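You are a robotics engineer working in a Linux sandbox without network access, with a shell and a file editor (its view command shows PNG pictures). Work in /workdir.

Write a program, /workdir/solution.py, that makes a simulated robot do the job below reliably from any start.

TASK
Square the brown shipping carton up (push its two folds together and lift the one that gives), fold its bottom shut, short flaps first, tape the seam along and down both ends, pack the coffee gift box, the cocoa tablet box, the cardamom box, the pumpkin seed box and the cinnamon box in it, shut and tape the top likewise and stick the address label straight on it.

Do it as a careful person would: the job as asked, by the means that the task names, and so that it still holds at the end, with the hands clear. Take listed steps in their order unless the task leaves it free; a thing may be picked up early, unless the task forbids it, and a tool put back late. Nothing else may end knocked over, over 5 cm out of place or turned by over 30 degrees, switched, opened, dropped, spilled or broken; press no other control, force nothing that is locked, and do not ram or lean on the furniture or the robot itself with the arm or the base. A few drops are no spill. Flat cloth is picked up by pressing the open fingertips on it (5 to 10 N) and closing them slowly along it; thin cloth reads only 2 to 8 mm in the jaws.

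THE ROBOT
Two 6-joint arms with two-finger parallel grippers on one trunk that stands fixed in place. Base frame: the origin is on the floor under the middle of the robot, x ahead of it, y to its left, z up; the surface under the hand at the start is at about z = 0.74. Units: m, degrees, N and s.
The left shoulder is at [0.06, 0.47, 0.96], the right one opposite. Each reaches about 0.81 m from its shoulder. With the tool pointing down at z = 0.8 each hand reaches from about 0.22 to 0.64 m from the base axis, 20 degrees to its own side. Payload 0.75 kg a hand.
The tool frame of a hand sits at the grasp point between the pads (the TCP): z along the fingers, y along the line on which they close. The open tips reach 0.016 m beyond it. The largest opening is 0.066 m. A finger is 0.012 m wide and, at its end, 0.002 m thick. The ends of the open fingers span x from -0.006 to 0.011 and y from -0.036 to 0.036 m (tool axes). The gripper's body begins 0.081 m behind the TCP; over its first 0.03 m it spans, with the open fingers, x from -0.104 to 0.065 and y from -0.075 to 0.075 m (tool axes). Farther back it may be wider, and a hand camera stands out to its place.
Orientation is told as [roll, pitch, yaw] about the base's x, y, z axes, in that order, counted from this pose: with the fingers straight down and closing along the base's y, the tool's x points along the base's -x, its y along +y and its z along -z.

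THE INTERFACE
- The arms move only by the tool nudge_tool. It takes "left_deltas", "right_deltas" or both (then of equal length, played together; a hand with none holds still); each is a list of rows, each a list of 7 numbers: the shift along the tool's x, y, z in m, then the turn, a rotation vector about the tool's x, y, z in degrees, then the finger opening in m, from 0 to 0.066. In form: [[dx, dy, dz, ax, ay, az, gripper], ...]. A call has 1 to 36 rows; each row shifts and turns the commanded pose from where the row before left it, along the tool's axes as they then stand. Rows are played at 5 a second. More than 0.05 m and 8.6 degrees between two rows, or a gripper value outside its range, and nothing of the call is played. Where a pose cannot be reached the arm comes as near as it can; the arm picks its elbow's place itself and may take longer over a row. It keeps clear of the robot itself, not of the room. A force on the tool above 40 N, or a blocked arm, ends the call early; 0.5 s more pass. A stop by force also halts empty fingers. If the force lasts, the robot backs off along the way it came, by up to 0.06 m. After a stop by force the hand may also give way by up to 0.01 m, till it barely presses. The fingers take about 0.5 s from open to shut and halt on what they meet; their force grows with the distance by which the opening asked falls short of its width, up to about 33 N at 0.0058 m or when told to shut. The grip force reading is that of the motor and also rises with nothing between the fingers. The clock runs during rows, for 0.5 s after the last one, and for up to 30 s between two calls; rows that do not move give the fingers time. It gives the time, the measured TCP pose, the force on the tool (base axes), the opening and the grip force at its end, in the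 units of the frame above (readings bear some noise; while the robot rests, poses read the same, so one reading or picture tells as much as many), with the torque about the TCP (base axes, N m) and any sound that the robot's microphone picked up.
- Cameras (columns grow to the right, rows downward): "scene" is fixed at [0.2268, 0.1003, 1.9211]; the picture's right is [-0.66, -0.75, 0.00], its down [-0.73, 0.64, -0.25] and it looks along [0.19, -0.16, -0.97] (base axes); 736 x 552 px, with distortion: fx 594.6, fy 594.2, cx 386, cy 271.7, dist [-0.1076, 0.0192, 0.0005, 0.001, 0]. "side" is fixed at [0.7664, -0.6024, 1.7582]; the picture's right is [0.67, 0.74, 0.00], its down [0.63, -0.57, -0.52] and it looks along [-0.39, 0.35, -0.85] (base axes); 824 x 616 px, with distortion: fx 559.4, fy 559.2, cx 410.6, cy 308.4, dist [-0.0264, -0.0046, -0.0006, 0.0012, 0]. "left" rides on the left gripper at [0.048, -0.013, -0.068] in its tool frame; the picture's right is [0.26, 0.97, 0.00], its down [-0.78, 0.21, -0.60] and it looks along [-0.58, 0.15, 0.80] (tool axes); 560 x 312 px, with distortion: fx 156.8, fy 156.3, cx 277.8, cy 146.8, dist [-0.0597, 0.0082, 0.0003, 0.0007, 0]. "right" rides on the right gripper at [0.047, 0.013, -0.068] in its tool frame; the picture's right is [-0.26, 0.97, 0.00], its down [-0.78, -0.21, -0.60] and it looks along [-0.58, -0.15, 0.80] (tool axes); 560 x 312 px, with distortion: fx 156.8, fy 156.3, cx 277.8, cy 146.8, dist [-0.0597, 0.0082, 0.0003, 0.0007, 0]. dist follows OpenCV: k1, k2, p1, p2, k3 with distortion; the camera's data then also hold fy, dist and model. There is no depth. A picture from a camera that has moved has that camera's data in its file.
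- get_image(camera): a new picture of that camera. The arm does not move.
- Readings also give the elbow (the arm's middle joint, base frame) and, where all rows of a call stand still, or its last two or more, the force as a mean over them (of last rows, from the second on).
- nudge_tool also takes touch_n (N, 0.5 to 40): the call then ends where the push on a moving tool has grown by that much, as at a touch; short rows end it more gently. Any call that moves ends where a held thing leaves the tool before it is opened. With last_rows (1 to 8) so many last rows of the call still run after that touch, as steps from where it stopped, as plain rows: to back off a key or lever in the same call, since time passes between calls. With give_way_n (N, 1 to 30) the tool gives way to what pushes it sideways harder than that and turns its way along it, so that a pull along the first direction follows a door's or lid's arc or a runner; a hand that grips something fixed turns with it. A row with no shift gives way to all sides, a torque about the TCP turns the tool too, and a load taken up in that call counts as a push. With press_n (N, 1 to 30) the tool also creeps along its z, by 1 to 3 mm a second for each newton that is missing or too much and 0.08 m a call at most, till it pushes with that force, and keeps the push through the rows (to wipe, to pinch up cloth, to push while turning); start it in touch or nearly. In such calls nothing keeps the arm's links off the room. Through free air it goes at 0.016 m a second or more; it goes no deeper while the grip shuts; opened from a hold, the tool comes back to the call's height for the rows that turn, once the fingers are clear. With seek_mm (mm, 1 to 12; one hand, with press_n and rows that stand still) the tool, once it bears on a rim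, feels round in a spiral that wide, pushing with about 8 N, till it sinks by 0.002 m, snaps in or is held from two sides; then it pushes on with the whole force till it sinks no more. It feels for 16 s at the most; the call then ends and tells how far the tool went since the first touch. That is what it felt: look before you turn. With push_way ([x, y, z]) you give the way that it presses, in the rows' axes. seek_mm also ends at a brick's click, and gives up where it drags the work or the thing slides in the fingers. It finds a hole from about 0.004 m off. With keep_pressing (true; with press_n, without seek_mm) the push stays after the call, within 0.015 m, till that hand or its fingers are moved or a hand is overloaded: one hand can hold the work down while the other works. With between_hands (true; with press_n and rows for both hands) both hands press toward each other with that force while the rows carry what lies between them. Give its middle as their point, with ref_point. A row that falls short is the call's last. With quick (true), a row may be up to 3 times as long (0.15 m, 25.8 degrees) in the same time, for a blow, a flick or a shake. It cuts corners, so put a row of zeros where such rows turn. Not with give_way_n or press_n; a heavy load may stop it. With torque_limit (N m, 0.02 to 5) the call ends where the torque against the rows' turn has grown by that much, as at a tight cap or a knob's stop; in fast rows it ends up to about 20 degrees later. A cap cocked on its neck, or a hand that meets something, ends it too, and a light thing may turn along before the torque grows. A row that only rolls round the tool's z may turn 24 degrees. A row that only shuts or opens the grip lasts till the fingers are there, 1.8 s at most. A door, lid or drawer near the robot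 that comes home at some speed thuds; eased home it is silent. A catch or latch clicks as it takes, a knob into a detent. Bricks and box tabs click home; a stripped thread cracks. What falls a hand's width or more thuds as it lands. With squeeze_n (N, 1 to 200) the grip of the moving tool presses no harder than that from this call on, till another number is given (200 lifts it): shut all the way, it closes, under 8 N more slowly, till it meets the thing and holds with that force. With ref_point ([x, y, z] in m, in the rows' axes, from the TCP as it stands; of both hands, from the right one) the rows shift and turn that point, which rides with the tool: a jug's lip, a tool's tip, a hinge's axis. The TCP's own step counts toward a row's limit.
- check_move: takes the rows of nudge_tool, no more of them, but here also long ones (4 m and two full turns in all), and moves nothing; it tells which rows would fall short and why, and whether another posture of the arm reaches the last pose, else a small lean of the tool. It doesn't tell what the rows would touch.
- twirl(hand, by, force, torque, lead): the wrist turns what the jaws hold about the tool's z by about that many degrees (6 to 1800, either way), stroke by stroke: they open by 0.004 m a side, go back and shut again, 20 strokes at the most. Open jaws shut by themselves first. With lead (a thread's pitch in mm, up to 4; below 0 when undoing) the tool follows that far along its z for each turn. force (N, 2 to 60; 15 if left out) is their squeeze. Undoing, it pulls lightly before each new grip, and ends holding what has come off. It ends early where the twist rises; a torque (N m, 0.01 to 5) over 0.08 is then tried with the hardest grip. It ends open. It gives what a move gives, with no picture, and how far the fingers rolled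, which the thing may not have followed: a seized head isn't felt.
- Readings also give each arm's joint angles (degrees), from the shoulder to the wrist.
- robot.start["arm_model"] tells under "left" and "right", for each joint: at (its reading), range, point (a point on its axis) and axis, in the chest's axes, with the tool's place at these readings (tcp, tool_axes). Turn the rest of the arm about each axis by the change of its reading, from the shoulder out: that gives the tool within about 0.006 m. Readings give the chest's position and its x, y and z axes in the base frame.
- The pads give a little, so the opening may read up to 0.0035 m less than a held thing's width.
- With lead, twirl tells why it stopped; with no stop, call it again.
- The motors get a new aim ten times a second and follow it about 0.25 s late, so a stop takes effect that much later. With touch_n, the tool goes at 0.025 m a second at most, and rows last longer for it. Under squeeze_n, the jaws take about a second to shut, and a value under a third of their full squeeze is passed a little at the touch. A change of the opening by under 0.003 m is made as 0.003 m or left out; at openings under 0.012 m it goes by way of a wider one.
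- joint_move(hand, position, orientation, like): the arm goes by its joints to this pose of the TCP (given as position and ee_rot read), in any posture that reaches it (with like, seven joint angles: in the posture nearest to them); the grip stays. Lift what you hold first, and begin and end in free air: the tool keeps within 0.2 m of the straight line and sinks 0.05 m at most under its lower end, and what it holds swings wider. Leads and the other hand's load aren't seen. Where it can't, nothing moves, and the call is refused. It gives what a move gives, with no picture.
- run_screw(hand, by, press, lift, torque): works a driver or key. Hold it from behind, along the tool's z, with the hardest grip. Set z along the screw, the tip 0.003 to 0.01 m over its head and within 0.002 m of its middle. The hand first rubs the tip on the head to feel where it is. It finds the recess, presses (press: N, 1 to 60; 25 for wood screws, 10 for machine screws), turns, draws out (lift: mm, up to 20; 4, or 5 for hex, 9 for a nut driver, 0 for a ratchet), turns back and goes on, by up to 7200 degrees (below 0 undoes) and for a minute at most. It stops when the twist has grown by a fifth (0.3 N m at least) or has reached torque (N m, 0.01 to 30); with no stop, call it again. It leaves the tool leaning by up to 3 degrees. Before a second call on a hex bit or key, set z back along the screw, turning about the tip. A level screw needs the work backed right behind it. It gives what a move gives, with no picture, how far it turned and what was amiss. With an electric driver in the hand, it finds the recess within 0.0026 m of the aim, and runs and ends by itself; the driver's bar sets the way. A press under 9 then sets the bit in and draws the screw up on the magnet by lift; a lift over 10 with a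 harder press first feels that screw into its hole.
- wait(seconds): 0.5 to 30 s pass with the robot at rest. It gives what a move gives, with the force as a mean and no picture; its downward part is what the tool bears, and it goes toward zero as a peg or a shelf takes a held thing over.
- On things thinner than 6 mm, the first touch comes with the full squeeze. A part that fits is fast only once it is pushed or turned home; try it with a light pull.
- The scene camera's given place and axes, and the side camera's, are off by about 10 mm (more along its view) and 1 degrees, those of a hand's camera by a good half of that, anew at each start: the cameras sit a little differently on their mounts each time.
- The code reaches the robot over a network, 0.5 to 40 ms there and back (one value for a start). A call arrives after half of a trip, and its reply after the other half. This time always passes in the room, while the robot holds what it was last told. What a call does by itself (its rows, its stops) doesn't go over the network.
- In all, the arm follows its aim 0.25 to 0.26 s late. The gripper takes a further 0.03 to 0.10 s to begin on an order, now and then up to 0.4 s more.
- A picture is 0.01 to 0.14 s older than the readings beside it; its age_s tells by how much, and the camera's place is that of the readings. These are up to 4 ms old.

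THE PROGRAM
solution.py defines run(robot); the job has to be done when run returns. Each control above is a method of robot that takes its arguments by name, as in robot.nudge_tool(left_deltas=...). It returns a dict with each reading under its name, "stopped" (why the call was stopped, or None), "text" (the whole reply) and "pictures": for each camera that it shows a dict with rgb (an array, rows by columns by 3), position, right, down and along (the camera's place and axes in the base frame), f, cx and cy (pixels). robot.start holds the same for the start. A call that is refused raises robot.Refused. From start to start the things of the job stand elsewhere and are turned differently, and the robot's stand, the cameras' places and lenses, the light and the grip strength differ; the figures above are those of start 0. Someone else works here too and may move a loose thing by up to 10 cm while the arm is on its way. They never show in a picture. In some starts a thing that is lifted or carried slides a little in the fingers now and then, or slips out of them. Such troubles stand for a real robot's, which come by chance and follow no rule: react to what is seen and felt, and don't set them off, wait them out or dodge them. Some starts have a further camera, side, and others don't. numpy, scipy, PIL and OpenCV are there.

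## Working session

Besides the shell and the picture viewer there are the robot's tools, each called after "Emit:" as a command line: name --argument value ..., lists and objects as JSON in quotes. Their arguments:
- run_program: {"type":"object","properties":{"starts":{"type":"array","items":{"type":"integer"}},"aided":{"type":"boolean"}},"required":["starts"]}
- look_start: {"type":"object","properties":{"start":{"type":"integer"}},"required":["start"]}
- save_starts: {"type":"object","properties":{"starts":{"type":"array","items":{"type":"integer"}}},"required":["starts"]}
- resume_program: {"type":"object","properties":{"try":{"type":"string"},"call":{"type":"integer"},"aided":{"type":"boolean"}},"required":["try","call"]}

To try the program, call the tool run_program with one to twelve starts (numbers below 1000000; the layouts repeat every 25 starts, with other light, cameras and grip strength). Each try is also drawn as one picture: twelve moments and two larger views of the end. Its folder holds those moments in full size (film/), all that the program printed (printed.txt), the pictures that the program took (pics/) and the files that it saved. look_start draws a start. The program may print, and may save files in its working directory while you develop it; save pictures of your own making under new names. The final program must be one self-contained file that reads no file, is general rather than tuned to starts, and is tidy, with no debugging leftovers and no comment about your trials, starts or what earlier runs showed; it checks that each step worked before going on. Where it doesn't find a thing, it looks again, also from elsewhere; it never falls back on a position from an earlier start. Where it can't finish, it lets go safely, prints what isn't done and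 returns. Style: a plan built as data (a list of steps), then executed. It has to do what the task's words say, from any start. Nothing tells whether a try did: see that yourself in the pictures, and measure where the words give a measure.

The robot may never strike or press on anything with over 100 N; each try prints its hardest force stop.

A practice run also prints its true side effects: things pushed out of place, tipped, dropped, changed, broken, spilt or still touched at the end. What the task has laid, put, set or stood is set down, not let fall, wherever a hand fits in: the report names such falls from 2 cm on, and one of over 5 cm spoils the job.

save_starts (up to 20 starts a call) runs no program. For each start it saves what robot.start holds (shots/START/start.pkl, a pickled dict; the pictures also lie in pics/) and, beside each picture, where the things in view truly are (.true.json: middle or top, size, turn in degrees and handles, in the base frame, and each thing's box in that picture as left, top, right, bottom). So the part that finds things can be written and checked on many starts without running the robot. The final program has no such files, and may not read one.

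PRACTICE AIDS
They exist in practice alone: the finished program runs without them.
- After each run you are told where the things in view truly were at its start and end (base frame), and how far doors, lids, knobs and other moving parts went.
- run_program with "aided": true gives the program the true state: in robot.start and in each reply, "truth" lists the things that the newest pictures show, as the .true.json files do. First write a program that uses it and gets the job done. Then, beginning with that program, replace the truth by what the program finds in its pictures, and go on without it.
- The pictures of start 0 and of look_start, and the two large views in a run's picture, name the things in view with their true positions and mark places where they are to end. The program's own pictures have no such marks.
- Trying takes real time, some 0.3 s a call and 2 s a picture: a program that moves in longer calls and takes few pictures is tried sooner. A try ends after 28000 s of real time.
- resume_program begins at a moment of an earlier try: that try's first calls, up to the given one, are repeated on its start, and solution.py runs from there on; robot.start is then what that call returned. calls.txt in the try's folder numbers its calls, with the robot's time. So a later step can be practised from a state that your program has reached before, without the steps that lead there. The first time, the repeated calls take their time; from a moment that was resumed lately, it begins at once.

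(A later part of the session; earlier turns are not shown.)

```bash
cd /workdir && cp tmp/solution_139.py solution.py; for f in runs/147_*/log.txt; do echo $f; grep -E -B1 '^(TROUBLE|STOP|CRASH|REACH|REFUSED)|thud' $f | cut -c1-170; grep -E '^(rolled|up|high|low)' $f | cut -c1-130; done
```

```text
runs/147_start90009/log.txt
up -0.003 69  th=45 c [364 -78 880] yaw=106.6 tilt=3 roll=3 lag [-3  3  1] [-3  7 21]
rolled 143 roller in hand [182  28  -9] turn [ 1.4  7.5 -0.5] gap 0.0218 lag [ 2 -1  6] [ -22   34  108   72  103 -173]
up 145 roller in hand [183  27 -11] turn [ 1.5  7.9 -1.1] gap 0.0218 lag [0 1 0] [ -22   25  108   74  106 -161]
high 147 roller in hand [183  33 -13] turn [ 1.4  7.3 -0.8] gap 0.0218 lag [-1  1 -2] [20  0 65  1 26 -1]
low 150 roller in hand [188  32 -10] turn [ 1.3  7.  -0.6] gap 0.0216 lag [ 0 -1 -2] [ 20   0 118   0 -28   0]
rolled 209 | [465  51 987] lag [10  9 -7] F [19  2 -5] | [ 401 -115  993] lag [ 5 -6 -1] F [-1 -8 -9]
rolled 210 | [424  63 913] lag [11  8 -1] F [ 6 10  5] | [ 369 -105  913] lag [ 5 -7 -1] F [ 2 -8  4]
rolled 223 | [ 457   46 1003] lag [10 12 -8] F [-1  9 -6] | [ 392 -119 1011] lag [ 1 -1  0] F [ 4 -4 -5]
rolled 224 | [418  34 875] lag [ 9 10  2] F [6 6 4] | [ 342 -126  867] lag [-3 -1 -6] F [ -8 -11   7]
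rolled 406 roller in hand [181  28   3] turn [-0.1 -0.5 -0.7] gap 0.0216 lag [-2  1  5] [ -22   33  110   72  103 -171]
up 408 roller in hand [181  29   3] turn [-0.1 -0.6 -0.3] gap 0.0218 lag [ 0 -1  1] [ -22   24  109   74  106 -160]
high 410 roller in hand [180  35  -1] turn [-0.2 -0.9 -0.1] gap 0.0216 lag [-4  2  1] [20  0 65  0 26  0]
low 413 roller in hand [181  32   1] turn [-0.1 -0.8 -0.3] gap 0.0216 lag [-1 -1 -3] [ 20   0 118   0 -28   0]
runs/147_start90010/log.txt
MARK 169 put_gun_back
STOP 174 stopped in row 26 (right hand): the held thing left the tool; the commanded pose is now th
SND 174 thud
--
MARK 203 roll_carton
REACH 204
--
MARK 218 roll_carton
REACH 219
up 0.011 54  th=46 c [372 -84 878] yaw=103.7 tilt=2 roll=2 bb=-4 lag [-3  1 -1] [ 4 -2  8]
rolled 129 roller in hand [171  29   9] turn [ 1.4  7.6 -0.1] gap 0.0216 lag [ 0  3 -1] [ -28   34  108   72  104 -170]
up 131 roller in hand [171  27   9] turn [ 1.4  7.7 -0.9] gap 0.0216 lag [0 1 1] [ -28   24  108   74  108 -160]
high 133 roller in hand [173  37   7] turn [ 1.3  6.8 -0.7] gap 0.0216 lag [-1  0  2] [20  0 64  0 26  0]
low 136 roller in hand [172  34   7] turn [ 1.4  7.4 -0.5] gap 0.0216 lag [-1  0 -2] [ 20   0 118   0 -28   0]
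rolled 210 | [470  53 989] lag [13 12 -6] F [20  4 -4] | [ 400 -113  987] lag [ 1 -3 -7] F [ -2 -12 -10]
rolled 211 | [424  67 912] lag [10 11 -2] F [ 6 10  3] | [ 366 -103  910] lag [ 2 -5 -3] F [ -1 -11   5]
rolled 226 | [ 449   74 1005] lag [12 11 -6] F [17  3 -5] | [ 384  -93 1014] lag [ 5 -5  3] F [ 4 -7 -4]
rolled 227 | [401 116 874] lag [11 12  1] F [9 8 2] | [325 -48 871] lag [ 0 -3 -2] F [ -8 -15   5]
rolled 400 roller in hand [169  26   9] turn [-0.1 -0.3 -0.7] gap 0.0216 lag [-2  0 -5] [ -29   35  108   71  104 -169]
up 402 roller in hand [169  27  10] turn [-0.1 -0.3 -0.6] gap 0.0216 lag [0 0 1] [ -29   25  107   74  108 -160]
high 404 roller in hand [170  38   7] turn [-0.2 -0.8 -0.1] gap 0.0216 lag [-5  2  3] [20 -1 66  0 24  0]
low 407 roller in hand [170  33  10] turn [-0.3 -1.5 -0.5] gap 0.0216 lag [-1 -1 -3] [ 20   0 118   0 -28   0]
```

```bash
cd /workdir && cp tmp/solution_145.py solution.py
```

```text
(no output)
```

Emit:
run_program --starts '[90000,90001,90002,90003,90004,90008,90013,90016,90020,90021,90022,90023]'

```text
start 90000: the program ran to its end; ended at 1107 s after 479 calls; force stops 0; side effects: none; picture: runs/148_start90000/film.png
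truly, at the start (base frame, m): coffee gift box middle [0.403, 0.417, 0.76], turned -174.0 degrees; brown shipping carton inside top [0.425, -0.035, 0.828], turned -90.0 degrees; cocoa tablet box middle [0.345, 0.258, 0.758], turned -48.0 degrees; cardamom box middle [0.481, 0.371, 0.755], turned 174.0 degrees; pumpkin seed box middle [0.378, -0.599, 0.756], turned -132.0 degrees; cinnamon box middle [0.569, -0.592, 0.754], turned 11.0 degrees; address label middle [0.58, 0.21, 0.815], turned -90.0 degrees; brown shipping carton left bottom flap middle [0.38, 0.0, 0.749], turned to 0.0 degrees (shut 90.0, open 0.0); brown shipping carton front bottom flap middle [0.376, -0.035, 0.742], turned to 0.0 degrees (shut 90.0, open 0.0); brown shipping carton left wall middle [0.47, 0.0, 0.749], turned to 2.0 degrees (shut 90.0, open 0.0); brown shipping carton back bottom flap middle [0.376, -0.205, 0.752], turned to 0.0 degrees (shut 90.0, open 0.0); brown shipping carton right bottom flap middle [0.38, -0.24, 0.745], turned to -0.0 degrees (shut 90.0, open 0.0); brown shipping carton back wall middle [0.47, -0.205, 0.752], turned to 178.0 degrees (shut 90.0, open 0.0); label feeder middle [0.606, 0.21, 0.777], turned -90.0 degrees; brown shipping carton left top flap middle [0.56, 0.0, 0.749], turned to 0.0 degrees (shut 90.0, open 0.0); brown shipping carton right wall middle [0.47, -0.24, 0.745], turned to 2.0 degrees (shut 90.0, open 0.0)
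truly, at the end (base frame, m): brown shipping carton middle [0.392, -0.136, 0.792], turned 157.0 degrees; brown shipping carton inside top [0.426, -0.057, 0.748], turned 157.0 degrees; cardamom box middle [0.404, -0.002, 0.762], turned -113.0 degrees; pumpkin seed box middle [0.497, -0.038, 0.763], turned 66.0 degrees; cinnamon box middle [0.49, -0.05, 0.793], turned -109.0 degrees; address label middle [0.443, -0.024, 0.845], turned -114.0 degrees; red tape gun middle [0.472, -0.438, 0.769], turned -13.0 degrees
truly, parts that move: brown shipping carton left bottom flap turns from 90 (shut) to 0 (open) degrees: 0 at the start, -0.5 to 172 on the way, 89.7 at the end; brown shipping carton front bottom flap turns from 90 (shut) to 0 (open) degrees: 0 at the start, -1.9 to 90.3 on the way, 90 at the end; brown shipping carton left wall turns from 90 (shut) to 0 (open) degrees: 2 at the start, 2 to 135 on the way, 92.1 at the end; brown shipping carton back bottom flap turns from 90 (shut) to 0 (open) degrees: 0 at the start, -6.3 to 90.3 on the way, 90 at the end; brown shipping carton right bottom flap turns from 90 (shut) to 0 (open) degrees: -0 at the start, -0 to 172 on the way, 89.7 at the end; brown shipping carton back wall turns from 90 (shut) to 0 (open) degrees: 178 at the start, 45 to 178 on the way, 87.9 at the end; brown shipping carton left top flap turns from 90 (shut) to 0 (open) degrees: 0 at the start, -1.4 to 105.3 on the way, 89.9 at the end; brown shipping carton right wall turns from 90 (shut) to 0 (open) degrees: 2 at the start, 2 to 135 on the way, 92.1 at the end
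The carton is packed, taped and labelled.

start 90001: the program ran to its end; ended at 1110 s after 484 calls; force stops 0; side effects: none; picture: runs/148_start90001/film.png
truly, at the start (base frame, m): coffee gift box middle [0.525, 0.216, 0.76], turned -79.0 degrees; brown shipping carton inside top [0.396, 0.017, 0.828], turned -90.0 degrees; cocoa tablet box middle [0.59, 0.426, 0.758], turned 82.0 degrees; cardamom box middle [0.403, 0.319, 0.755], turned 40.0 degrees; pumpkin seed box middle [0.46, -0.545, 0.756], turned 85.0 degrees; cinnamon box middle [0.633, -0.53, 0.754], turned -90.0 degrees; address label middle [0.705, 0.259, 0.815], turned -93.0 degrees; brown shipping carton back bottom flap middle [0.346, -0.153, 0.752], turned to 0.0 degrees (shut 90.0, open 0.0); brown shipping carton left bottom flap middle [0.351, 0.052, 0.749], turned to 0.0 degrees (shut 90.0, open 0.0); brown shipping carton right bottom flap middle [0.35, -0.188, 0.745], turned to -0.0 degrees (shut 90.0, open 0.0); brown shipping carton back wall middle [0.44, -0.153, 0.752], turned to 178.0 degrees (shut 90.0, open 0.0); brown shipping carton front bottom flap middle [0.347, 0.017, 0.742], turned to 0.0 degrees (shut 90.0, open 0.0); brown shipping carton left wall middle [0.441, 0.052, 0.749], turned to 2.0 degrees (shut 90.0, open 0.0); brown shipping carton right wall middle [0.44, -0.189, 0.745], turned to 2.0 degrees (shut 90.0, open 0.0); brown shipping carton back top flap middle [0.534, -0.154, 0.752], turned to 0.0 degrees (shut 90.0, open 0.0); brown shipping carton left top flap middle [0.531, 0.051, 0.749], turned to 0.0 degrees (shut 90.0, open 0.0)
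truly, at the end (base frame, m): brown shipping carton middle [0.372, -0.135, 0.792], turned 159.0 degrees; coffee gift box middle [0.44, -0.123, 0.767], turned 71.0 degrees; brown shipping carton inside top [0.404, -0.054, 0.748], turned 159.0 degrees; cocoa tablet box middle [0.34, -0.078, 0.765], turned 68.0 degrees; cardamom box middle [0.382, 0.002, 0.762], turned 70.0 degrees; pumpkin seed box middle [0.473, -0.034, 0.763], turned -111.0 degrees; cinnamon box middle [0.472, -0.044, 0.793], turned -108.0 degrees; address label middle [0.421, -0.02, 0.845], turned -112.0 degrees
truly, parts that move: brown shipping carton back bottom flap turns from 90 (shut) to 0 (open) degrees: 0 at the start, -4.5 to 90.3 on the way, 90 at the end; brown shipping carton left bottom flap turns from 90 (shut) to 0 (open) degrees: 0 at the start, -0.1 to 172 on the way, 89.7 at the end; brown shipping carton right bottom flap turns from 90 (shut) to 0 (open) degrees: -0 at the start, -0.2 to 172 on the way, 89.8 at the end; brown shipping carton back wall turns from 90 (shut) to 0 (open) degrees: 178 at the start, 45 to 178 on the way, 88 at the end; brown shipping carton front bottom flap turns from 90 (shut) to 0 (open) degrees: 0 at the start, -1.5 to 90.3 on the way, 90 at the end; brown shipping carton left wall turns from 90 (shut) to 0 (open) degrees: 2 at the start, 2 to 135 on the way, 92 at the end; brown shipping carton right wall turns from 90 (shut) to 0 (open) degrees: 2 at the start, 2 to 135 on the way, 92 at the end; brown shipping carton back top flap turns from 90 (shut) to 0 (open) degrees: 0 at the start, -0.3 to 90.3 on the way, 90.3 at the end
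The carton is packed, taped and labelled.

start 90002: the program ran to its end; ended at 1143 s after 489 calls; force stops 0; side effects: none; picture: runs/148_start90002/film.png
truly, at the start (base frame, m): coffee gift box middle [0.315, 0.504, 0.76], turned -21.0 degrees; brown shipping carton inside top [0.324, 0.075, 0.828], turned -73.0 degrees; cocoa tablet box middle [0.334, 0.319, 0.758], turned 65.0 degrees; cardamom box middle [0.447, 0.506, 0.755], turned 154.0 degrees; pumpkin seed box middle [0.375, -0.475, 0.756], turned 9.0 degrees; cinnamon box middle [0.662, -0.408, 0.754], turned -152.0 degrees; address label middle [0.55, 0.378, 0.815], turned -71.0 degrees; brown shipping carton back bottom flap middle [0.328, -0.102, 0.752], turned to 0.0 degrees (shut 90.0, open 0.0); brown shipping carton back wall middle [0.417, -0.074, 0.752], turned to 178.0 degrees (shut 90.0, open 0.0); brown shipping carton right bottom flap middle [0.342, -0.134, 0.745], turned to -0.0 degrees (shut 90.0, open 0.0); brown shipping carton left wall middle [0.356, 0.122, 0.749], turned to 2.0 degrees (shut 90.0, open 0.0); brown shipping carton left top flap middle [0.442, 0.149, 0.749], turned to 0.0 degrees (shut 90.0, open 0.0); brown shipping carton front bottom flap middle [0.277, 0.06, 0.742], turned to 0.0 degrees (shut 90.0, open 0.0); brown shipping carton left bottom flap middle [0.27, 0.095, 0.749], turned to 0.0 degrees (shut 90.0, open 0.0); brown shipping carton back top flap middle [0.507, -0.045, 0.752], turned to 0.0 degrees (shut 90.0, open 0.0); brown shipping carton front top flap middle [0.456, 0.117, 0.742], turned to 0.0 degrees (shut 90.0, open 0.0)
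truly, at the end (base frame, m): brown shipping carton middle [0.353, -0.117, 0.792], turned 161.0 degrees; coffee gift box middle [0.42, -0.104, 0.767], turned 75.0 degrees; brown shipping carton inside top [0.382, -0.035, 0.748], turned 161.0 degrees; cocoa tablet box middle [0.317, -0.059, 0.765], turned 74.0 degrees; cardamom box middle [0.357, 0.017, 0.762], turned 71.0 degrees; pumpkin seed box middle [0.449, -0.014, 0.763], turned -107.0 degrees; cinnamon box middle [0.448, -0.016, 0.793], turned -109.0 degrees; address label middle [0.398, 0.0, 0.845], turned -109.0 degrees
truly, parts that move: brown shipping carton back bottom flap turns from 90 (shut) to 0 (open) degrees: 0 at the start, -8.5 to 90.4 on the way, 90 at the end; brown shipping carton back wall turns from 90 (shut) to 0 (open) degrees: 178 at the start, 45 to 178 on the way, 88 at the end; brown shipping carton right bottom flap turns from 90 (shut) to 0 (open) degrees: -0 at the start, -0 to 172 on the way, 89.7 at the end; brown shipping carton left wall turns from 90 (shut) to 0 (open) degrees: 2 at the start, 2 to 135 on the way, 92 at the end; brown shipping carton left top flap turns from 90 (shut) to 0 (open) degrees: 0 at the start, -1.4 to 106.6 on the way, 90 at the end; brown shipping carton front bottom flap turns from 90 (shut) to 0 (open) degrees: 0 at the start, -1.5 to 90.3 on the way, 90 at the end; brown shipping carton left bottom flap turns from 90 (shut) to 0 (open) degrees: 0 at the start, -0.5 to 172 on the way, 89.7 at the end; brown shipping carton back top flap turns from 90 (shut) to 0 (open) degrees: 0 at the start, -1.3 to 90.3 on the way, 90.3 at the end
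The carton is packed, taped and labelled.

start 90003: the program ran to its end; ended at 1132 s after 488 calls; force stops 0; side effects: none; picture: runs/148_start90003/film.png
truly, at the start (base frame, m): coffee gift box middle [0.33, 0.209, 0.76], turned 105.0 degrees; brown shipping carton inside top [0.425, 0.015, 0.828], turned -90.0 degrees; cocoa tablet box middle [0.479, 0.252, 0.758], turned -159.0 degrees; cardamom box middle [0.404, 0.396, 0.755], turned 61.0 degrees; pumpkin seed box middle [0.425, -0.576, 0.756], turned 176.0 degrees; cinnamon box middle [0.587, -0.537, 0.754], turned 99.0 degrees; address label middle [0.58, 0.26, 0.815], turned -90.0 degrees; brown shipping carton left bottom flap middle [0.38, 0.05, 0.749], turned to 0.0 degrees (shut 90.0, open 0.0); brown shipping carton left wall middle [0.47, 0.05, 0.749], turned to 2.0 degrees (shut 90.0, open 0.0); brown shipping carton front bottom flap middle [0.376, 0.015, 0.742], turned to 0.0 degrees (shut 90.0, open 0.0); brown shipping carton back bottom flap middle [0.376, -0.155, 0.752], turned to 0.0 degrees (shut 90.0, open 0.0); brown shipping carton right bottom flap middle [0.38, -0.19, 0.745], turned to -0.0 degrees (shut 90.0, open 0.0); brown shipping carton left top flap middle [0.56, 0.05, 0.749], turned to 0.0 degrees (shut 90.0, open 0.0); brown shipping carton back wall middle [0.47, -0.155, 0.752], turned to 178.0 degrees (shut 90.0, open 0.0); brown shipping carton right wall middle [0.47, -0.19, 0.745], turned to 2.0 degrees (shut 90.0, open 0.0); brown shipping carton front top flap middle [0.564, 0.015, 0.742], turned to 0.0 degrees (shut 90.0, open 0.0)
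truly, at the end (base frame, m): brown shipping carton middle [0.408, -0.149, 0.792], turned 160.0 degrees; coffee gift box middle [0.48, -0.133, 0.767], turned -106.0 degrees; brown shipping carton inside top [0.437, -0.067, 0.748], turned 160.0 degrees; cocoa tablet box middle [0.368, -0.092, 0.765], turned 69.0 degrees; pumpkin seed box middle [0.504, -0.044, 0.763], turned 71.0 degrees; cinnamon box middle [0.505, -0.055, 0.793], turned 73.0 degrees; address label middle [0.453, -0.032, 0.845], turned -111.0 degrees
truly, parts that move: brown shipping carton left bottom flap turns from 90 (shut) to 0 (open) degrees: 0 at the start, -0.7 to 172 on the way, 89.7 at the end; brown shipping carton left wall turns from 90 (shut) to 0 (open) degrees: 2 at the start, 2 to 135 on the way, 92 at the end; brown shipping carton front bottom flap turns from 90 (shut) to 0 (open) degrees: 0 at the start, -1.1 to 90.3 on the way, 90 at the end; brown shipping carton back bottom flap turns from 90 (shut) to 0 (open) degrees: 0 at the start, -4.4 to 90.4 on the way, 90 at the end; brown shipping carton right bottom flap turns from 90 (shut) to 0 (open) degrees: -0 at the start, -0.3 to 172 on the way, 89.8 at the end; brown shipping carton left top flap turns from 90 (shut) to 0 (open) degrees: 0 at the start, -1.3 to 102.3 on the way, 89.8 at the end; brown shipping carton back wall turns from 90 (shut) to 0 (open) degrees: 178 at the start, 45 to 178 on the way, 88 at the end; brown shipping carton right wall turns from 90 (shut) to 0 (open) degrees: 2 at the start, 2 to 135 on the way, 92 at the end
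The carton is packed, taped and labelled.

start 90004: the program ran to its end; ended at 1180 s after 503 calls; force stops 0; side effects: none; picture: runs/148_start90004/film.png
truly, at the start (base frame, m): brown shipping carton middle [0.367, 0.116, 0.742], turned -66.0 degrees; coffee gift box middle [0.336, 0.305, 0.76], turned -80.0 degrees; brown shipping carton inside top [0.326, 0.098, 0.828], turned -66.0 degrees; cocoa tablet box middle [0.325, 0.413, 0.758], turned -176.0 degrees; cardamom box middle [0.34, 0.523, 0.755], turned 69.0 degrees; pumpkin seed box middle [0.53, -0.422, 0.756], turned -112.0 degrees; cinnamon box middle [0.395, -0.424, 0.754], turned -87.0 degrees; address label middle [0.6, 0.354, 0.815], turned -110.0 degrees; brown shipping carton left top flap middle [0.435, 0.185, 0.749], turned to 0.0 degrees (shut 90.0, open 0.0); brown shipping carton left wall middle [0.353, 0.148, 0.749], turned to 2.0 degrees (shut 90.0, open 0.0); brown shipping carton front top flap middle [0.453, 0.154, 0.742], turned to 0.0 degrees (shut 90.0, open 0.0); brown shipping carton back bottom flap middle [0.35, -0.077, 0.752], turned to 0.0 degrees (shut 90.0, open 0.0); label feeder middle [0.624, 0.345, 0.777], turned -110.0 degrees; brown shipping carton right bottom flap middle [0.367, -0.108, 0.745], turned to -0.0 degrees (shut 90.0, open 0.0); brown shipping carton left bottom flap middle [0.271, 0.112, 0.749], turned to 0.0 degrees (shut 90.0, open 0.0); brown shipping carton front bottom flap middle [0.281, 0.078, 0.742], turned to 0.0 degrees (shut 90.0, open 0.0)
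truly, at the end (base frame, m): brown shipping carton middle [0.374, -0.136, 0.792], turned 157.0 degrees; coffee gift box middle [0.441, -0.118, 0.767], turned 65.0 degrees; brown shipping carton inside top [0.407, -0.056, 0.748], turned 157.0 degrees; cocoa tablet box middle [0.34, -0.077, 0.765], turned -112.0 degrees; cardamom box middle [0.388, -0.001, 0.762], turned 68.0 degrees; pumpkin seed box middle [0.475, -0.033, 0.763], turned -105.0 degrees; cinnamon box middle [0.476, -0.048, 0.793], turned 69.0 degrees; address label middle [0.427, -0.02, 0.845], turned -112.0 degrees
truly, parts that move: brown shipping carton left top flap turns from 90 (shut) to 0 (open) degrees: 0 at the start, -1.4 to 105.2 on the way, 90 at the end; brown shipping carton left wall turns from 90 (shut) to 0 (open) degrees: 2 at the start, 2 to 135 on the way, 92 at the end; brown shipping carton front top flap turns from 90 (shut) to 0 (open) degrees: 0 at the start, -4 to 90.3 on the way, 90.1 at the end; brown shipping carton back bottom flap turns from 90 (shut) to 0 (open) degrees: 0 at the start, -5.6 to 90.3 on the way, 90 at the end; brown shipping carton right bottom flap turns from 90 (shut) to 0 (open) degrees: -0 at the start, -0.2 to 172 on the way, 89.7 at the end; brown shipping carton left bottom flap turns from 90 (shut) to 0 (open) degrees: 0 at the start, -1.5 to 172 on the way, 89.7 at the end; brown shipping carton front bottom flap turns from 90 (shut) to 0 (open) degrees: 0 at the start, -1.4 to 90.3 on the way, 90 at the end; brown shipping carton back top flap turns from 90 (shut) to 0 (open) degrees: 0 at the start, -1.1 to 90.3 on the way, 90.3 at the end
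Trouble: the pumpkin seed box has slipped from the fingers
The carton is packed, taped and labelled.

start 90008: the program ran to its end; ended at 1118 s after 488 calls; force stops 0; side effects: none; picture: runs/148_start90008/film.png
truly, at the start (base frame, m): brown shipping carton middle [0.463, 0.056, 0.742], turned -90.0 degrees; coffee gift box middle [0.609, 0.448, 0.76], turned -27.0 degrees; brown shipping carton inside top [0.418, 0.056, 0.828], turned -90.0 degrees; cocoa tablet box middle [0.535, 0.278, 0.758], turned -173.0 degrees; cardamom box middle [0.383, 0.437, 0.755], turned 128.0 degrees; pumpkin seed box middle [0.417, -0.57, 0.756], turned -89.0 degrees; cinnamon box middle [0.648, -0.45, 0.754], turned -68.0 degrees; address label middle [0.647, 0.285, 0.815], turned -72.0 degrees; brown shipping carton back bottom flap middle [0.368, -0.114, 0.752], turned to 0.0 degrees (shut 90.0, open 0.0); brown shipping carton back wall middle [0.462, -0.114, 0.752], turned to 178.0 degrees (shut 90.0, open 0.0); brown shipping carton front bottom flap middle [0.369, 0.056, 0.742], turned to 0.0 degrees (shut 90.0, open 0.0); brown shipping carton left bottom flap middle [0.373, 0.091, 0.749], turned to 0.0 degrees (shut 90.0, open 0.0); brown shipping carton back top flap middle [0.556, -0.114, 0.752], turned to 0.0 degrees (shut 90.0, open 0.0); brown shipping carton left wall middle [0.463, 0.091, 0.749], turned to 2.0 degrees (shut 90.0, open 0.0); brown shipping carton front top flap middle [0.557, 0.055, 0.742], turned to 0.0 degrees (shut 90.0, open 0.0); red tape gun middle [0.502, -0.321, 0.769], turned 5.0 degrees
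truly, at the end (base frame, m): brown shipping carton middle [0.385, -0.142, 0.792], turned 156.0 degrees; coffee gift box middle [0.456, -0.135, 0.767], turned -112.0 degrees; brown shipping carton inside top [0.421, -0.063, 0.748], turned 156.0 degrees; cocoa tablet box middle [0.351, -0.083, 0.765], turned -115.0 degrees; cardamom box middle [0.399, -0.005, 0.762], turned 67.0 degrees; pumpkin seed box middle [0.492, -0.048, 0.763], turned 66.0 degrees; cinnamon box middle [0.485, -0.054, 0.793], turned -114.0 degrees; address label middle [0.438, -0.03, 0.845], turned -115.0 degrees
truly, parts that move: brown shipping carton back bottom flap turns from 90 (shut) to 0 (open) degrees: 0 at the start, -8.2 to 90.4 on the way, 90 at the end; brown shipping carton back wall turns from 90 (shut) to 0 (open) degrees: 178 at the start, 45 to 178 on the way, 88 at the end; brown shipping carton front bottom flap turns from 90 (shut) to 0 (open) degrees: 0 at the start, -1.5 to 90.3 on the way, 90 at the end; brown shipping carton left bottom flap turns from 90 (shut) to 0 (open) degrees: 0 at the start, -1.9 to 172 on the way, 89.8 at the end; brown shipping carton back top flap turns from 90 (shut) to 0 (open) degrees: 0 at the start, -1.6 to 90.3 on the way, 90.1 at the end; brown shipping carton left wall turns from 90 (shut) to 0 (open) degrees: 2 at the start, 2 to 135 on the way, 92 at the end; brown shipping carton front top flap turns from 90 (shut) to 0 (open) degrees: 0 at the start, -5.4 to 90.3 on the way, 90.1 at the end; brown shipping carton left top flap turns from 90 (shut) to 0 (open) degrees: 0 at the start, -1.1 to 110.1 on the way, 89.8 at the end
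The carton is packed, taped and labelled.

start 90013: the program ran to its end; ended at 1143 s after 499 calls; force stops 0; side effects: none; picture: runs/148_start90013/film.png
truly, at the start (base frame, m): brown shipping carton middle [0.43, -0.029, 0.742], turned -109.0 degrees; coffee gift box middle [0.339, 0.268, 0.76], turned 8.0 degrees; brown shipping carton inside top [0.388, -0.015, 0.828], turned -109.0 degrees; cocoa tablet box middle [0.626, 0.339, 0.758], turned -89.0 degrees; cardamom box middle [0.311, 0.385, 0.755], turned -66.0 degrees; pumpkin seed box middle [0.418, -0.528, 0.756], turned -98.0 degrees; cinnamon box middle [0.363, -0.645, 0.754], turned -11.0 degrees; address label middle [0.499, 0.223, 0.815], turned -98.0 degrees; brown shipping carton back bottom flap middle [0.286, -0.16, 0.752], turned to 0.0 degrees (shut 90.0, open 0.0); brown shipping carton back wall middle [0.375, -0.19, 0.752], turned to 178.0 degrees (shut 90.0, open 0.0); brown shipping carton front bottom flap middle [0.341, 0.001, 0.742], turned to 0.0 degrees (shut 90.0, open 0.0); brown shipping carton left bottom flap middle [0.356, 0.033, 0.749], turned to 0.0 degrees (shut 90.0, open 0.0); brown shipping carton left wall middle [0.441, 0.004, 0.749], turned to 2.0 degrees (shut 90.0, open 0.0); brown shipping carton back top flap middle [0.464, -0.221, 0.752], turned to 0.0 degrees (shut 90.0, open 0.0); brown shipping carton front top flap middle [0.519, -0.06, 0.742], turned to 0.0 degrees (shut 90.0, open 0.0); brown shipping carton left top flap middle [0.526, -0.025, 0.749], turned to 0.0 degrees (shut 90.0, open 0.0)
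truly, at the end (base frame, m): brown shipping carton middle [0.37, -0.121, 0.792], turned 157.0 degrees; coffee gift box middle [0.435, -0.111, 0.767], turned 68.0 degrees; brown shipping carton inside top [0.404, -0.041, 0.748], turned 157.0 degrees; cocoa tablet box middle [0.336, -0.065, 0.765], turned -115.0 degrees; cardamom box middle [0.382, 0.012, 0.762], turned 67.0 degrees; pumpkin seed box middle [0.471, -0.019, 0.763], turned 69.0 degrees; cinnamon box middle [0.467, -0.032, 0.793], turned -109.0 degrees; address label middle [0.424, -0.005, 0.845], turned -111.0 degrees
truly, parts that move: brown shipping carton back bottom flap turns from 90 (shut) to 0 (open) degrees: 0 at the start, -6.7 to 90.4 on the way, 90 at the end; brown shipping carton back wall turns from 90 (shut) to 0 (open) degrees: 178 at the start, 45 to 178 on the way, 88 at the end; brown shipping carton front bottom flap turns from 90 (shut) to 0 (open) degrees: 0 at the start, -0.3 to 90.3 on the way, 90 at the end; brown shipping carton left bottom flap turns from 90 (shut) to 0 (open) degrees: 0 at the start, -0.6 to 172 on the way, 89.7 at the end; brown shipping carton left wall turns from 90 (shut) to 0 (open) degrees: 2 at the start, 2 to 135 on the way, 92 at the end; brown shipping carton back top flap turns from 90 (shut) to 0 (open) degrees: 0 at the start, -1.9 to 90.3 on the way, 90.3 at the end; brown shipping carton front top flap turns from 90 (shut) to 0 (open) degrees: 0 at the start, -3 to 90.3 on the way, 90.1 at the end; brown shipping carton left top flap turns from 90 (shut) to 0 (open) degrees: 0 at the start, -1.2 to 108.7 on the way, 90 at the end
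The carton is packed, taped and labelled.

start 90016: the program ran to its end; ended at 1035 s after 434 calls; force stops 0; side effects: none; picture: runs/148_start90016/film.png
truly, at the start (base frame, m): brown shipping carton middle [0.374, 0.001, 0.742], turned -74.0 degrees; coffee gift box middle [0.381, 0.206, 0.76], turned -5.0 degrees; brown shipping carton inside top [0.331, -0.012, 0.828], turned -74.0 degrees; cocoa tablet box middle [0.325, 0.39, 0.758], turned -107.0 degrees; cardamom box middle [0.499, 0.313, 0.755], turned -7.0 degrees; pumpkin seed box middle [0.536, -0.598, 0.756], turned -63.0 degrees; cinnamon box middle [0.38, -0.523, 0.754], turned -90.0 degrees; address label middle [0.625, 0.279, 0.815], turned -125.0 degrees; brown shipping carton back bottom flap middle [0.331, -0.189, 0.752], turned to 0.0 degrees (shut 90.0, open 0.0); brown shipping carton back wall middle [0.421, -0.163, 0.752], turned to 178.0 degrees (shut 90.0, open 0.0); brown shipping carton left wall middle [0.364, 0.034, 0.749], turned to 2.0 degrees (shut 90.0, open 0.0); brown shipping carton left bottom flap middle [0.277, 0.009, 0.749], turned to 0.0 degrees (shut 90.0, open 0.0); brown shipping carton left top flap middle [0.45, 0.059, 0.749], turned to 0.0 degrees (shut 90.0, open 0.0); brown shipping carton back top flap middle [0.511, -0.136, 0.752], turned to 0.0 degrees (shut 90.0, open 0.0); brown shipping carton right top flap middle [0.517, -0.171, 0.745], turned to -0.0 degrees (shut 90.0, open 0.0); brown shipping carton front bottom flap middle [0.283, -0.025, 0.742], turned to 0.0 degrees (shut 90.0, open 0.0)
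truly, at the end (base frame, m): brown shipping carton middle [0.394, -0.13, 0.792], turned 158.0 degrees; coffee gift box middle [0.464, -0.122, 0.767], turned 71.0 degrees; brown shipping carton inside top [0.426, -0.05, 0.748], turned 158.0 degrees; cocoa tablet box middle [0.356, -0.077, 0.765], turned -111.0 degrees; cardamom box middle [0.4, 0.001, 0.762], turned 67.0 degrees; pumpkin seed box middle [0.498, -0.032, 0.763], turned -110.0 degrees; cinnamon box middle [0.49, -0.043, 0.793], turned 72.0 degrees; address label middle [0.442, -0.017, 0.845], turned -111.0 degrees
truly, parts that move: brown shipping carton back bottom flap turns from 90 (shut) to 0 (open) degrees: 0 at the start, -6.5 to 90.3 on the way, 90 at the end; brown shipping carton back wall turns from 90 (shut) to 0 (open) degrees: 178 at the start, 45 to 178 on the way, 88 at the end; brown shipping carton left wall turns from 90 (shut) to 0 (open) degrees: 2 at the start, 2 to 135 on the way, 92 at the end; brown shipping carton left bottom flap turns from 90 (shut) to 0 (open) degrees: 0 at the start, -2.2 to 172 on the way, 89.7 at the end; brown shipping carton left top flap turns from 90 (shut) to 0 (open) degrees: 0 at the start, -1.4 to 109.5 on the way, 90 at the end; brown shipping carton back top flap turns from 90 (shut) to 0 (open) degrees: 0 at the start, -1.6 to 90.3 on the way, 90.3 at the end; brown shipping carton right top flap turns from 90 (shut) to 0 (open) degrees: -0 at the start, -0 to 108.6 on the way, 90 at the end; brown shipping carton front bottom flap turns from 90 (shut) to 0 (open) degrees: 0 at the start, -1 to 90.3 on the way, 90 at the end
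The carton is packed, taped and labelled.

start 90020: the program ran to its end; ended at 1083 s after 463 calls; force stops 0; side effects: none; picture: runs/148_start90020/film.png
truly, at the start (base frame, m): brown shipping carton middle [0.47, 0.115, 0.742], turned -90.0 degrees; coffee gift box middle [0.381, 0.304, 0.76], turned -93.0 degrees; brown shipping carton inside top [0.425, 0.115, 0.828], turned -90.0 degrees; cocoa tablet box middle [0.365, 0.39, 0.758], turned -90.0 degrees; cardamom box middle [0.564, 0.488, 0.755], turned 156.0 degrees; pumpkin seed box middle [0.386, -0.456, 0.756], turned -98.0 degrees; cinnamon box middle [0.561, -0.448, 0.754], turned 89.0 degrees; address label middle [0.58, 0.36, 0.815], turned -90.0 degrees; label feeder middle [0.606, 0.36, 0.777], turned -90.0 degrees; brown shipping carton back bottom flap middle [0.376, -0.055, 0.752], turned to 0.0 degrees (shut 90.0, open 0.0); brown shipping carton right bottom flap middle [0.38, -0.09, 0.745], turned to -0.0 degrees (shut 90.0, open 0.0); brown shipping carton back wall middle [0.47, -0.055, 0.752], turned to 178.0 degrees (shut 90.0, open 0.0); brown shipping carton left wall middle [0.47, 0.15, 0.749], turned to 2.0 degrees (shut 90.0, open 0.0); brown shipping carton left bottom flap middle [0.38, 0.15, 0.749], turned to 0.0 degrees (shut 90.0, open 0.0); brown shipping carton front bottom flap middle [0.376, 0.115, 0.742], turned to 0.0 degrees (shut 90.0, open 0.0); brown shipping carton right wall middle [0.47, -0.09, 0.745], turned to 2.0 degrees (shut 90.0, open 0.0)
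truly, at the end (base frame, m): brown shipping carton middle [0.398, -0.135, 0.792], turned 158.0 degrees; coffee gift box middle [0.471, -0.122, 0.767], turned 72.0 degrees; brown shipping carton inside top [0.431, -0.055, 0.748], turned 158.0 degrees; cocoa tablet box middle [0.364, -0.078, 0.765], turned -108.0 degrees; cardamom box middle [0.41, -0.003, 0.762], turned 70.0 degrees; pumpkin seed box middle [0.5, -0.034, 0.763], turned 68.0 degrees; cinnamon box middle [0.497, -0.042, 0.793], turned 72.0 degrees; address label middle [0.45, -0.02, 0.845], turned -112.0 degrees
truly, parts that move: brown shipping carton back bottom flap turns from 90 (shut) to 0 (open) degrees: 0 at the start, -6.6 to 90.4 on the way, 90 at the end; brown shipping carton right bottom flap turns from 90 (shut) to 0 (open) degrees: -0 at the start, -0 to 172 on the way, 89.8 at the end; brown shipping carton back wall turns from 90 (shut) to 0 (open) degrees: 178 at the start, 45 to 178 on the way, 87.9 at the end; brown shipping carton left wall turns from 90 (shut) to 0 (open) degrees: 2 at the start, 2 to 135 on the way, 92.1 at the end; brown shipping carton left bottom flap turns from 90 (shut) to 0 (open) degrees: 0 at the start, -0.5 to 172 on the way, 89.7 at the end; brown shipping carton front bottom flap turns from 90 (shut) to 0 (open) degrees: 0 at the start, -0.9 to 90.3 on the way, 90 at the end; brown shipping carton right wall turns from 90 (shut) to 0 (open) degrees: 2 at the start, 2 to 135 on the way, 92.1 at the end; brown shipping carton left top flap turns from 90 (shut) to 0 (open) degrees: 0 at the start, -1.3 to 105.7 on the way, 90 at the end
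The carton is packed, taped and labelled.

start 90021: the program ran to its end; ended at 1254 s after 548 calls; force stops 0; side effects: none; picture: runs/148_start90021/film.png
truly, at the start (base frame, m): brown shipping carton middle [0.47, 0.165, 0.742], turned -90.0 degrees; coffee gift box middle [0.366, 0.616, 0.76], turned 128.0 degrees; brown shipping carton inside top [0.425, 0.165, 0.828], turned -90.0 degrees; cocoa tablet box middle [0.543, 0.53, 0.758], turned 120.0 degrees; cardamom box middle [0.441, 0.321, 0.755], turned -99.0 degrees; pumpkin seed box middle [0.384, -0.411, 0.756], turned -163.0 degrees; cinnamon box middle [0.597, -0.351, 0.754], turned 107.0 degrees; address label middle [0.58, 0.41, 0.815], turned -90.0 degrees; brown shipping carton back bottom flap middle [0.376, -0.005, 0.752], turned to 0.0 degrees (shut 90.0, open 0.0); brown shipping carton right bottom flap middle [0.38, -0.04, 0.745], turned to -0.0 degrees (shut 90.0, open 0.0); label feeder middle [0.606, 0.41, 0.777], turned -90.0 degrees; brown shipping carton back wall middle [0.47, -0.005, 0.752], turned to 178.0 degrees (shut 90.0, open 0.0); brown shipping carton front bottom flap middle [0.376, 0.165, 0.742], turned to 0.0 degrees (shut 90.0, open 0.0); brown shipping carton right wall middle [0.47, -0.04, 0.745], turned to 2.0 degrees (shut 90.0, open 0.0); brown shipping carton left bottom flap middle [0.38, 0.2, 0.749], turned to 0.0 degrees (shut 90.0, open 0.0); brown shipping carton left wall middle [0.47, 0.2, 0.749], turned to 2.0 degrees (shut 90.0, open 0.0)
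truly, at the end (base frame, m): brown shipping carton middle [0.387, -0.112, 0.792], turned 156.0 degrees; coffee gift box middle [0.457, -0.102, 0.767], turned -111.0 degrees; brown shipping carton inside top [0.423, -0.033, 0.748], turned 156.0 degrees; cocoa tablet box middle [0.356, -0.053, 0.765], turned 67.0 degrees; cardamom box middle [0.404, 0.028, 0.762], turned -114.0 degrees; pumpkin seed box middle [0.489, -0.017, 0.763], turned 64.0 degrees; cinnamon box middle [0.487, -0.026, 0.793], turned 71.0 degrees; address label middle [0.444, 0.002, 0.845], turned -116.0 degrees
truly, parts that move: brown shipping carton back bottom flap turns from 90 (shut) to 0 (open) degrees: 0 at the start, -7.1 to 90.3 on the way, 90 at the end; brown shipping carton right bottom flap turns from 90 (shut) to 0 (open) degrees: -0 at the start, -0.7 to 172 on the way, 89.8 at the end; brown shipping carton back wall turns from 90 (shut) to 0 (open) degrees: 178 at the start, 45 to 178 on the way, 88 at the end; brown shipping carton front bottom flap turns from 90 (shut) to 0 (open) degrees: 0 at the start, -0.6 to 90.3 on the way, 90 at the end; brown shipping carton right wall turns from 90 (shut) to 0 (open) degrees: 2 at the start, 2 to 135 on the way, 92 at the end; brown shipping carton left bottom flap turns from 90 (shut) to 0 (open) degrees: 0 at the start, -0.9 to 172 on the way, 89.8 at the end; brown shipping carton left wall turns from 90 (shut) to 0 (open) degrees: 2 at the start, 2 to 135 on the way, 92 at the end; brown shipping carton left top flap turns from 90 (shut) to 0 (open) degrees: 0 at the start, -1.3 to 104.9 on the way, 90 at the end
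Trouble: the address label is not to be found
Trouble: the address label is not to be found
The carton is packed, taped and labelled.

start 90022: the program ran to its end; ended at 1093 s after 470 calls; force stops 0; side effects: none; picture: runs/148_start90022/film.png
truly, at the start (base frame, m): coffee gift box middle [0.415, 0.305, 0.76], turned -90.0 degrees; brown shipping carton inside top [0.439, 0.142, 0.828], turned -93.0 degrees; cocoa tablet box middle [0.412, 0.396, 0.758], turned 133.0 degrees; cardamom box middle [0.419, 0.507, 0.755], turned -29.0 degrees; pumpkin seed box middle [0.523, -0.485, 0.756], turned -141.0 degrees; cinnamon box middle [0.602, -0.386, 0.754], turned -100.0 degrees; address label middle [0.568, 0.369, 0.815], turned -81.0 degrees; brown shipping carton left bottom flap middle [0.395, 0.179, 0.749], turned to 0.0 degrees (shut 90.0, open 0.0); brown shipping carton front bottom flap middle [0.39, 0.145, 0.742], turned to 0.0 degrees (shut 90.0, open 0.0); brown shipping carton left wall middle [0.485, 0.175, 0.749], turned to 2.0 degrees (shut 90.0, open 0.0); label feeder middle [0.594, 0.373, 0.777], turned -81.0 degrees; brown shipping carton left top flap middle [0.575, 0.171, 0.749], turned to 0.0 degrees (shut 90.0, open 0.0); brown shipping carton front top flap middle [0.577, 0.136, 0.742], turned to 0.0 degrees (shut 90.0, open 0.0); brown shipping carton back bottom flap middle [0.382, -0.025, 0.752], turned to 0.0 degrees (shut 90.0, open 0.0); brown shipping carton back wall middle [0.475, -0.03, 0.752], turned to 178.0 degrees (shut 90.0, open 0.0); brown shipping carton right wall middle [0.474, -0.065, 0.745], turned to 2.0 degrees (shut 90.0, open 0.0)
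truly, at the end (base frame, m): brown shipping carton middle [0.402, -0.15, 0.792], turned 158.0 degrees; coffee gift box middle [0.47, -0.142, 0.767], turned 72.0 degrees; brown shipping carton inside top [0.434, -0.069, 0.748], turned 158.0 degrees; cocoa tablet box middle [0.368, -0.099, 0.765], turned 69.0 degrees; cardamom box middle [0.409, -0.018, 0.762], turned -111.0 degrees; pumpkin seed box middle [0.505, -0.054, 0.763], turned -113.0 degrees; cinnamon box middle [0.499, -0.067, 0.793], turned -108.0 degrees; address label middle [0.452, -0.034, 0.845], turned -112.0 degrees
truly, parts that move: brown shipping carton left bottom flap turns from 90 (shut) to 0 (open) degrees: 0 at the start, -1.3 to 172 on the way, 89.8 at the end; brown shipping carton front bottom flap turns from 90 (shut) to 0 (open) degrees: 0 at the start, -1.2 to 90.3 on the way, 90 at the end; brown shipping carton left wall turns from 90 (shut) to 0 (open) degrees: 2 at the start, 2 to 135 on the way, 92 at the end; brown shipping carton left top flap turns from 90 (shut) to 0 (open) degrees: 0 at the start, -1.3 to 107 on the way, 90 at the end; brown shipping carton front top flap turns from 90 (shut) to 0 (open) degrees: 0 at the start, -7.6 to 90.3 on the way, 90.1 at the end; brown shipping carton back bottom flap turns from 90 (shut) to 0 (open) degrees: 0 at the start, -6.2 to 90.4 on the way, 90 at the end; brown shipping carton back wall turns from 90 (shut) to 0 (open) degrees: 178 at the start, 45 to 178 on the way, 88 at the end; brown shipping carton right wall turns from 90 (shut) to 0 (open) degrees: 2 at the start, 2 to 135 on the way, 92 at the end
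The carton is packed, taped and labelled.

start 90023: the program ran to its end; ended at 1069 s after 470 calls; force stops 0; side effects: none; picture: runs/148_start90023/film.png
truly, at the start (base frame, m): coffee gift box middle [0.448, 0.207, 0.76], turned 108.0 degrees; brown shipping carton inside top [0.425, 0.015, 0.828], turned -90.0 degrees; cocoa tablet box middle [0.479, 0.324, 0.758], turned 45.0 degrees; cardamom box middle [0.384, 0.423, 0.755], turned -172.0 degrees; pumpkin seed box middle [0.338, -0.568, 0.756], turned 60.0 degrees; cinnamon box middle [0.554, -0.558, 0.754], turned -162.0 degrees; address label middle [0.58, 0.26, 0.815], turned -90.0 degrees; brown shipping carton back bottom flap middle [0.376, -0.155, 0.752], turned to 0.0 degrees (shut 90.0, open 0.0); brown shipping carton left bottom flap middle [0.38, 0.05, 0.749], turned to 0.0 degrees (shut 90.0, open 0.0); brown shipping carton right bottom flap middle [0.38, -0.19, 0.745], turned to -0.0 degrees (shut 90.0, open 0.0); brown shipping carton front bottom flap middle [0.376, 0.015, 0.742], turned to 0.0 degrees (shut 90.0, open 0.0); brown shipping carton back wall middle [0.47, -0.155, 0.752], turned to 178.0 degrees (shut 90.0, open 0.0); brown shipping carton left wall middle [0.47, 0.05, 0.749], turned to 2.0 degrees (shut 90.0, open 0.0); brown shipping carton right wall middle [0.47, -0.19, 0.745], turned to 2.0 degrees (shut 90.0, open 0.0); brown shipping carton back top flap middle [0.564, -0.155, 0.752], turned to 0.0 degrees (shut 90.0, open 0.0); brown shipping carton left top flap middle [0.56, 0.05, 0.749], turned to 0.0 degrees (shut 90.0, open 0.0)
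truly, at the end (base frame, m): brown shipping carton middle [0.419, -0.149, 0.792], turned 159.0 degrees; coffee gift box middle [0.488, -0.133, 0.767], turned 73.0 degrees; brown shipping carton inside top [0.449, -0.068, 0.748], turned 159.0 degrees; cocoa tablet box middle [0.382, -0.095, 0.765], turned -108.0 degrees; cardamom box middle [0.422, -0.014, 0.762], turned -110.0 degrees; pumpkin seed box middle [0.515, -0.043, 0.763], turned -110.0 degrees; cinnamon box middle [0.509, -0.055, 0.793], turned -108.0 degrees; address label middle [0.465, -0.031, 0.845], turned -111.0 degrees
truly, parts that move: brown shipping carton back bottom flap turns from 90 (shut) to 0 (open) degrees: 0 at the start, -6.9 to 90.3 on the way, 90 at the end; brown shipping carton left bottom flap turns from 90 (shut) to 0 (open) degrees: 0 at the start, -0.4 to 171.4 on the way, 89.7 at the end; brown shipping carton right bottom flap turns from 90 (shut) to 0 (open) degrees: -0 at the start, -0 to 171 on the way, 89.7 at the end; brown shipping carton front bottom flap turns from 90 (shut) to 0 (open) degrees: 0 at the start, -1.1 to 90.3 on the way, 90 at the end; brown shipping carton back wall turns from 90 (shut) to 0 (open) degrees: 178 at the start, 45 to 178 on the way, 88 at the end; brown shipping carton left wall turns from 90 (shut) to 0 (open) degrees: 2 at the start, 2 to 135 on the way, 92 at the end; brown shipping carton right wall turns from 90 (shut) to 0 (open) degrees: 2 at the start, 2 to 135 on the way, 92 at the end; brown shipping carton back top flap turns from 90 (shut) to 0 (open) degrees: 0 at the start, -0.7 to 90.3 on the way, 90.1 at the end
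The carton is packed, taped and labelled.
```

```bash
cd /workdir && ls -d runs/148_* | wc -l && python tools/ends.py 148 0 12
```

```text
12
```

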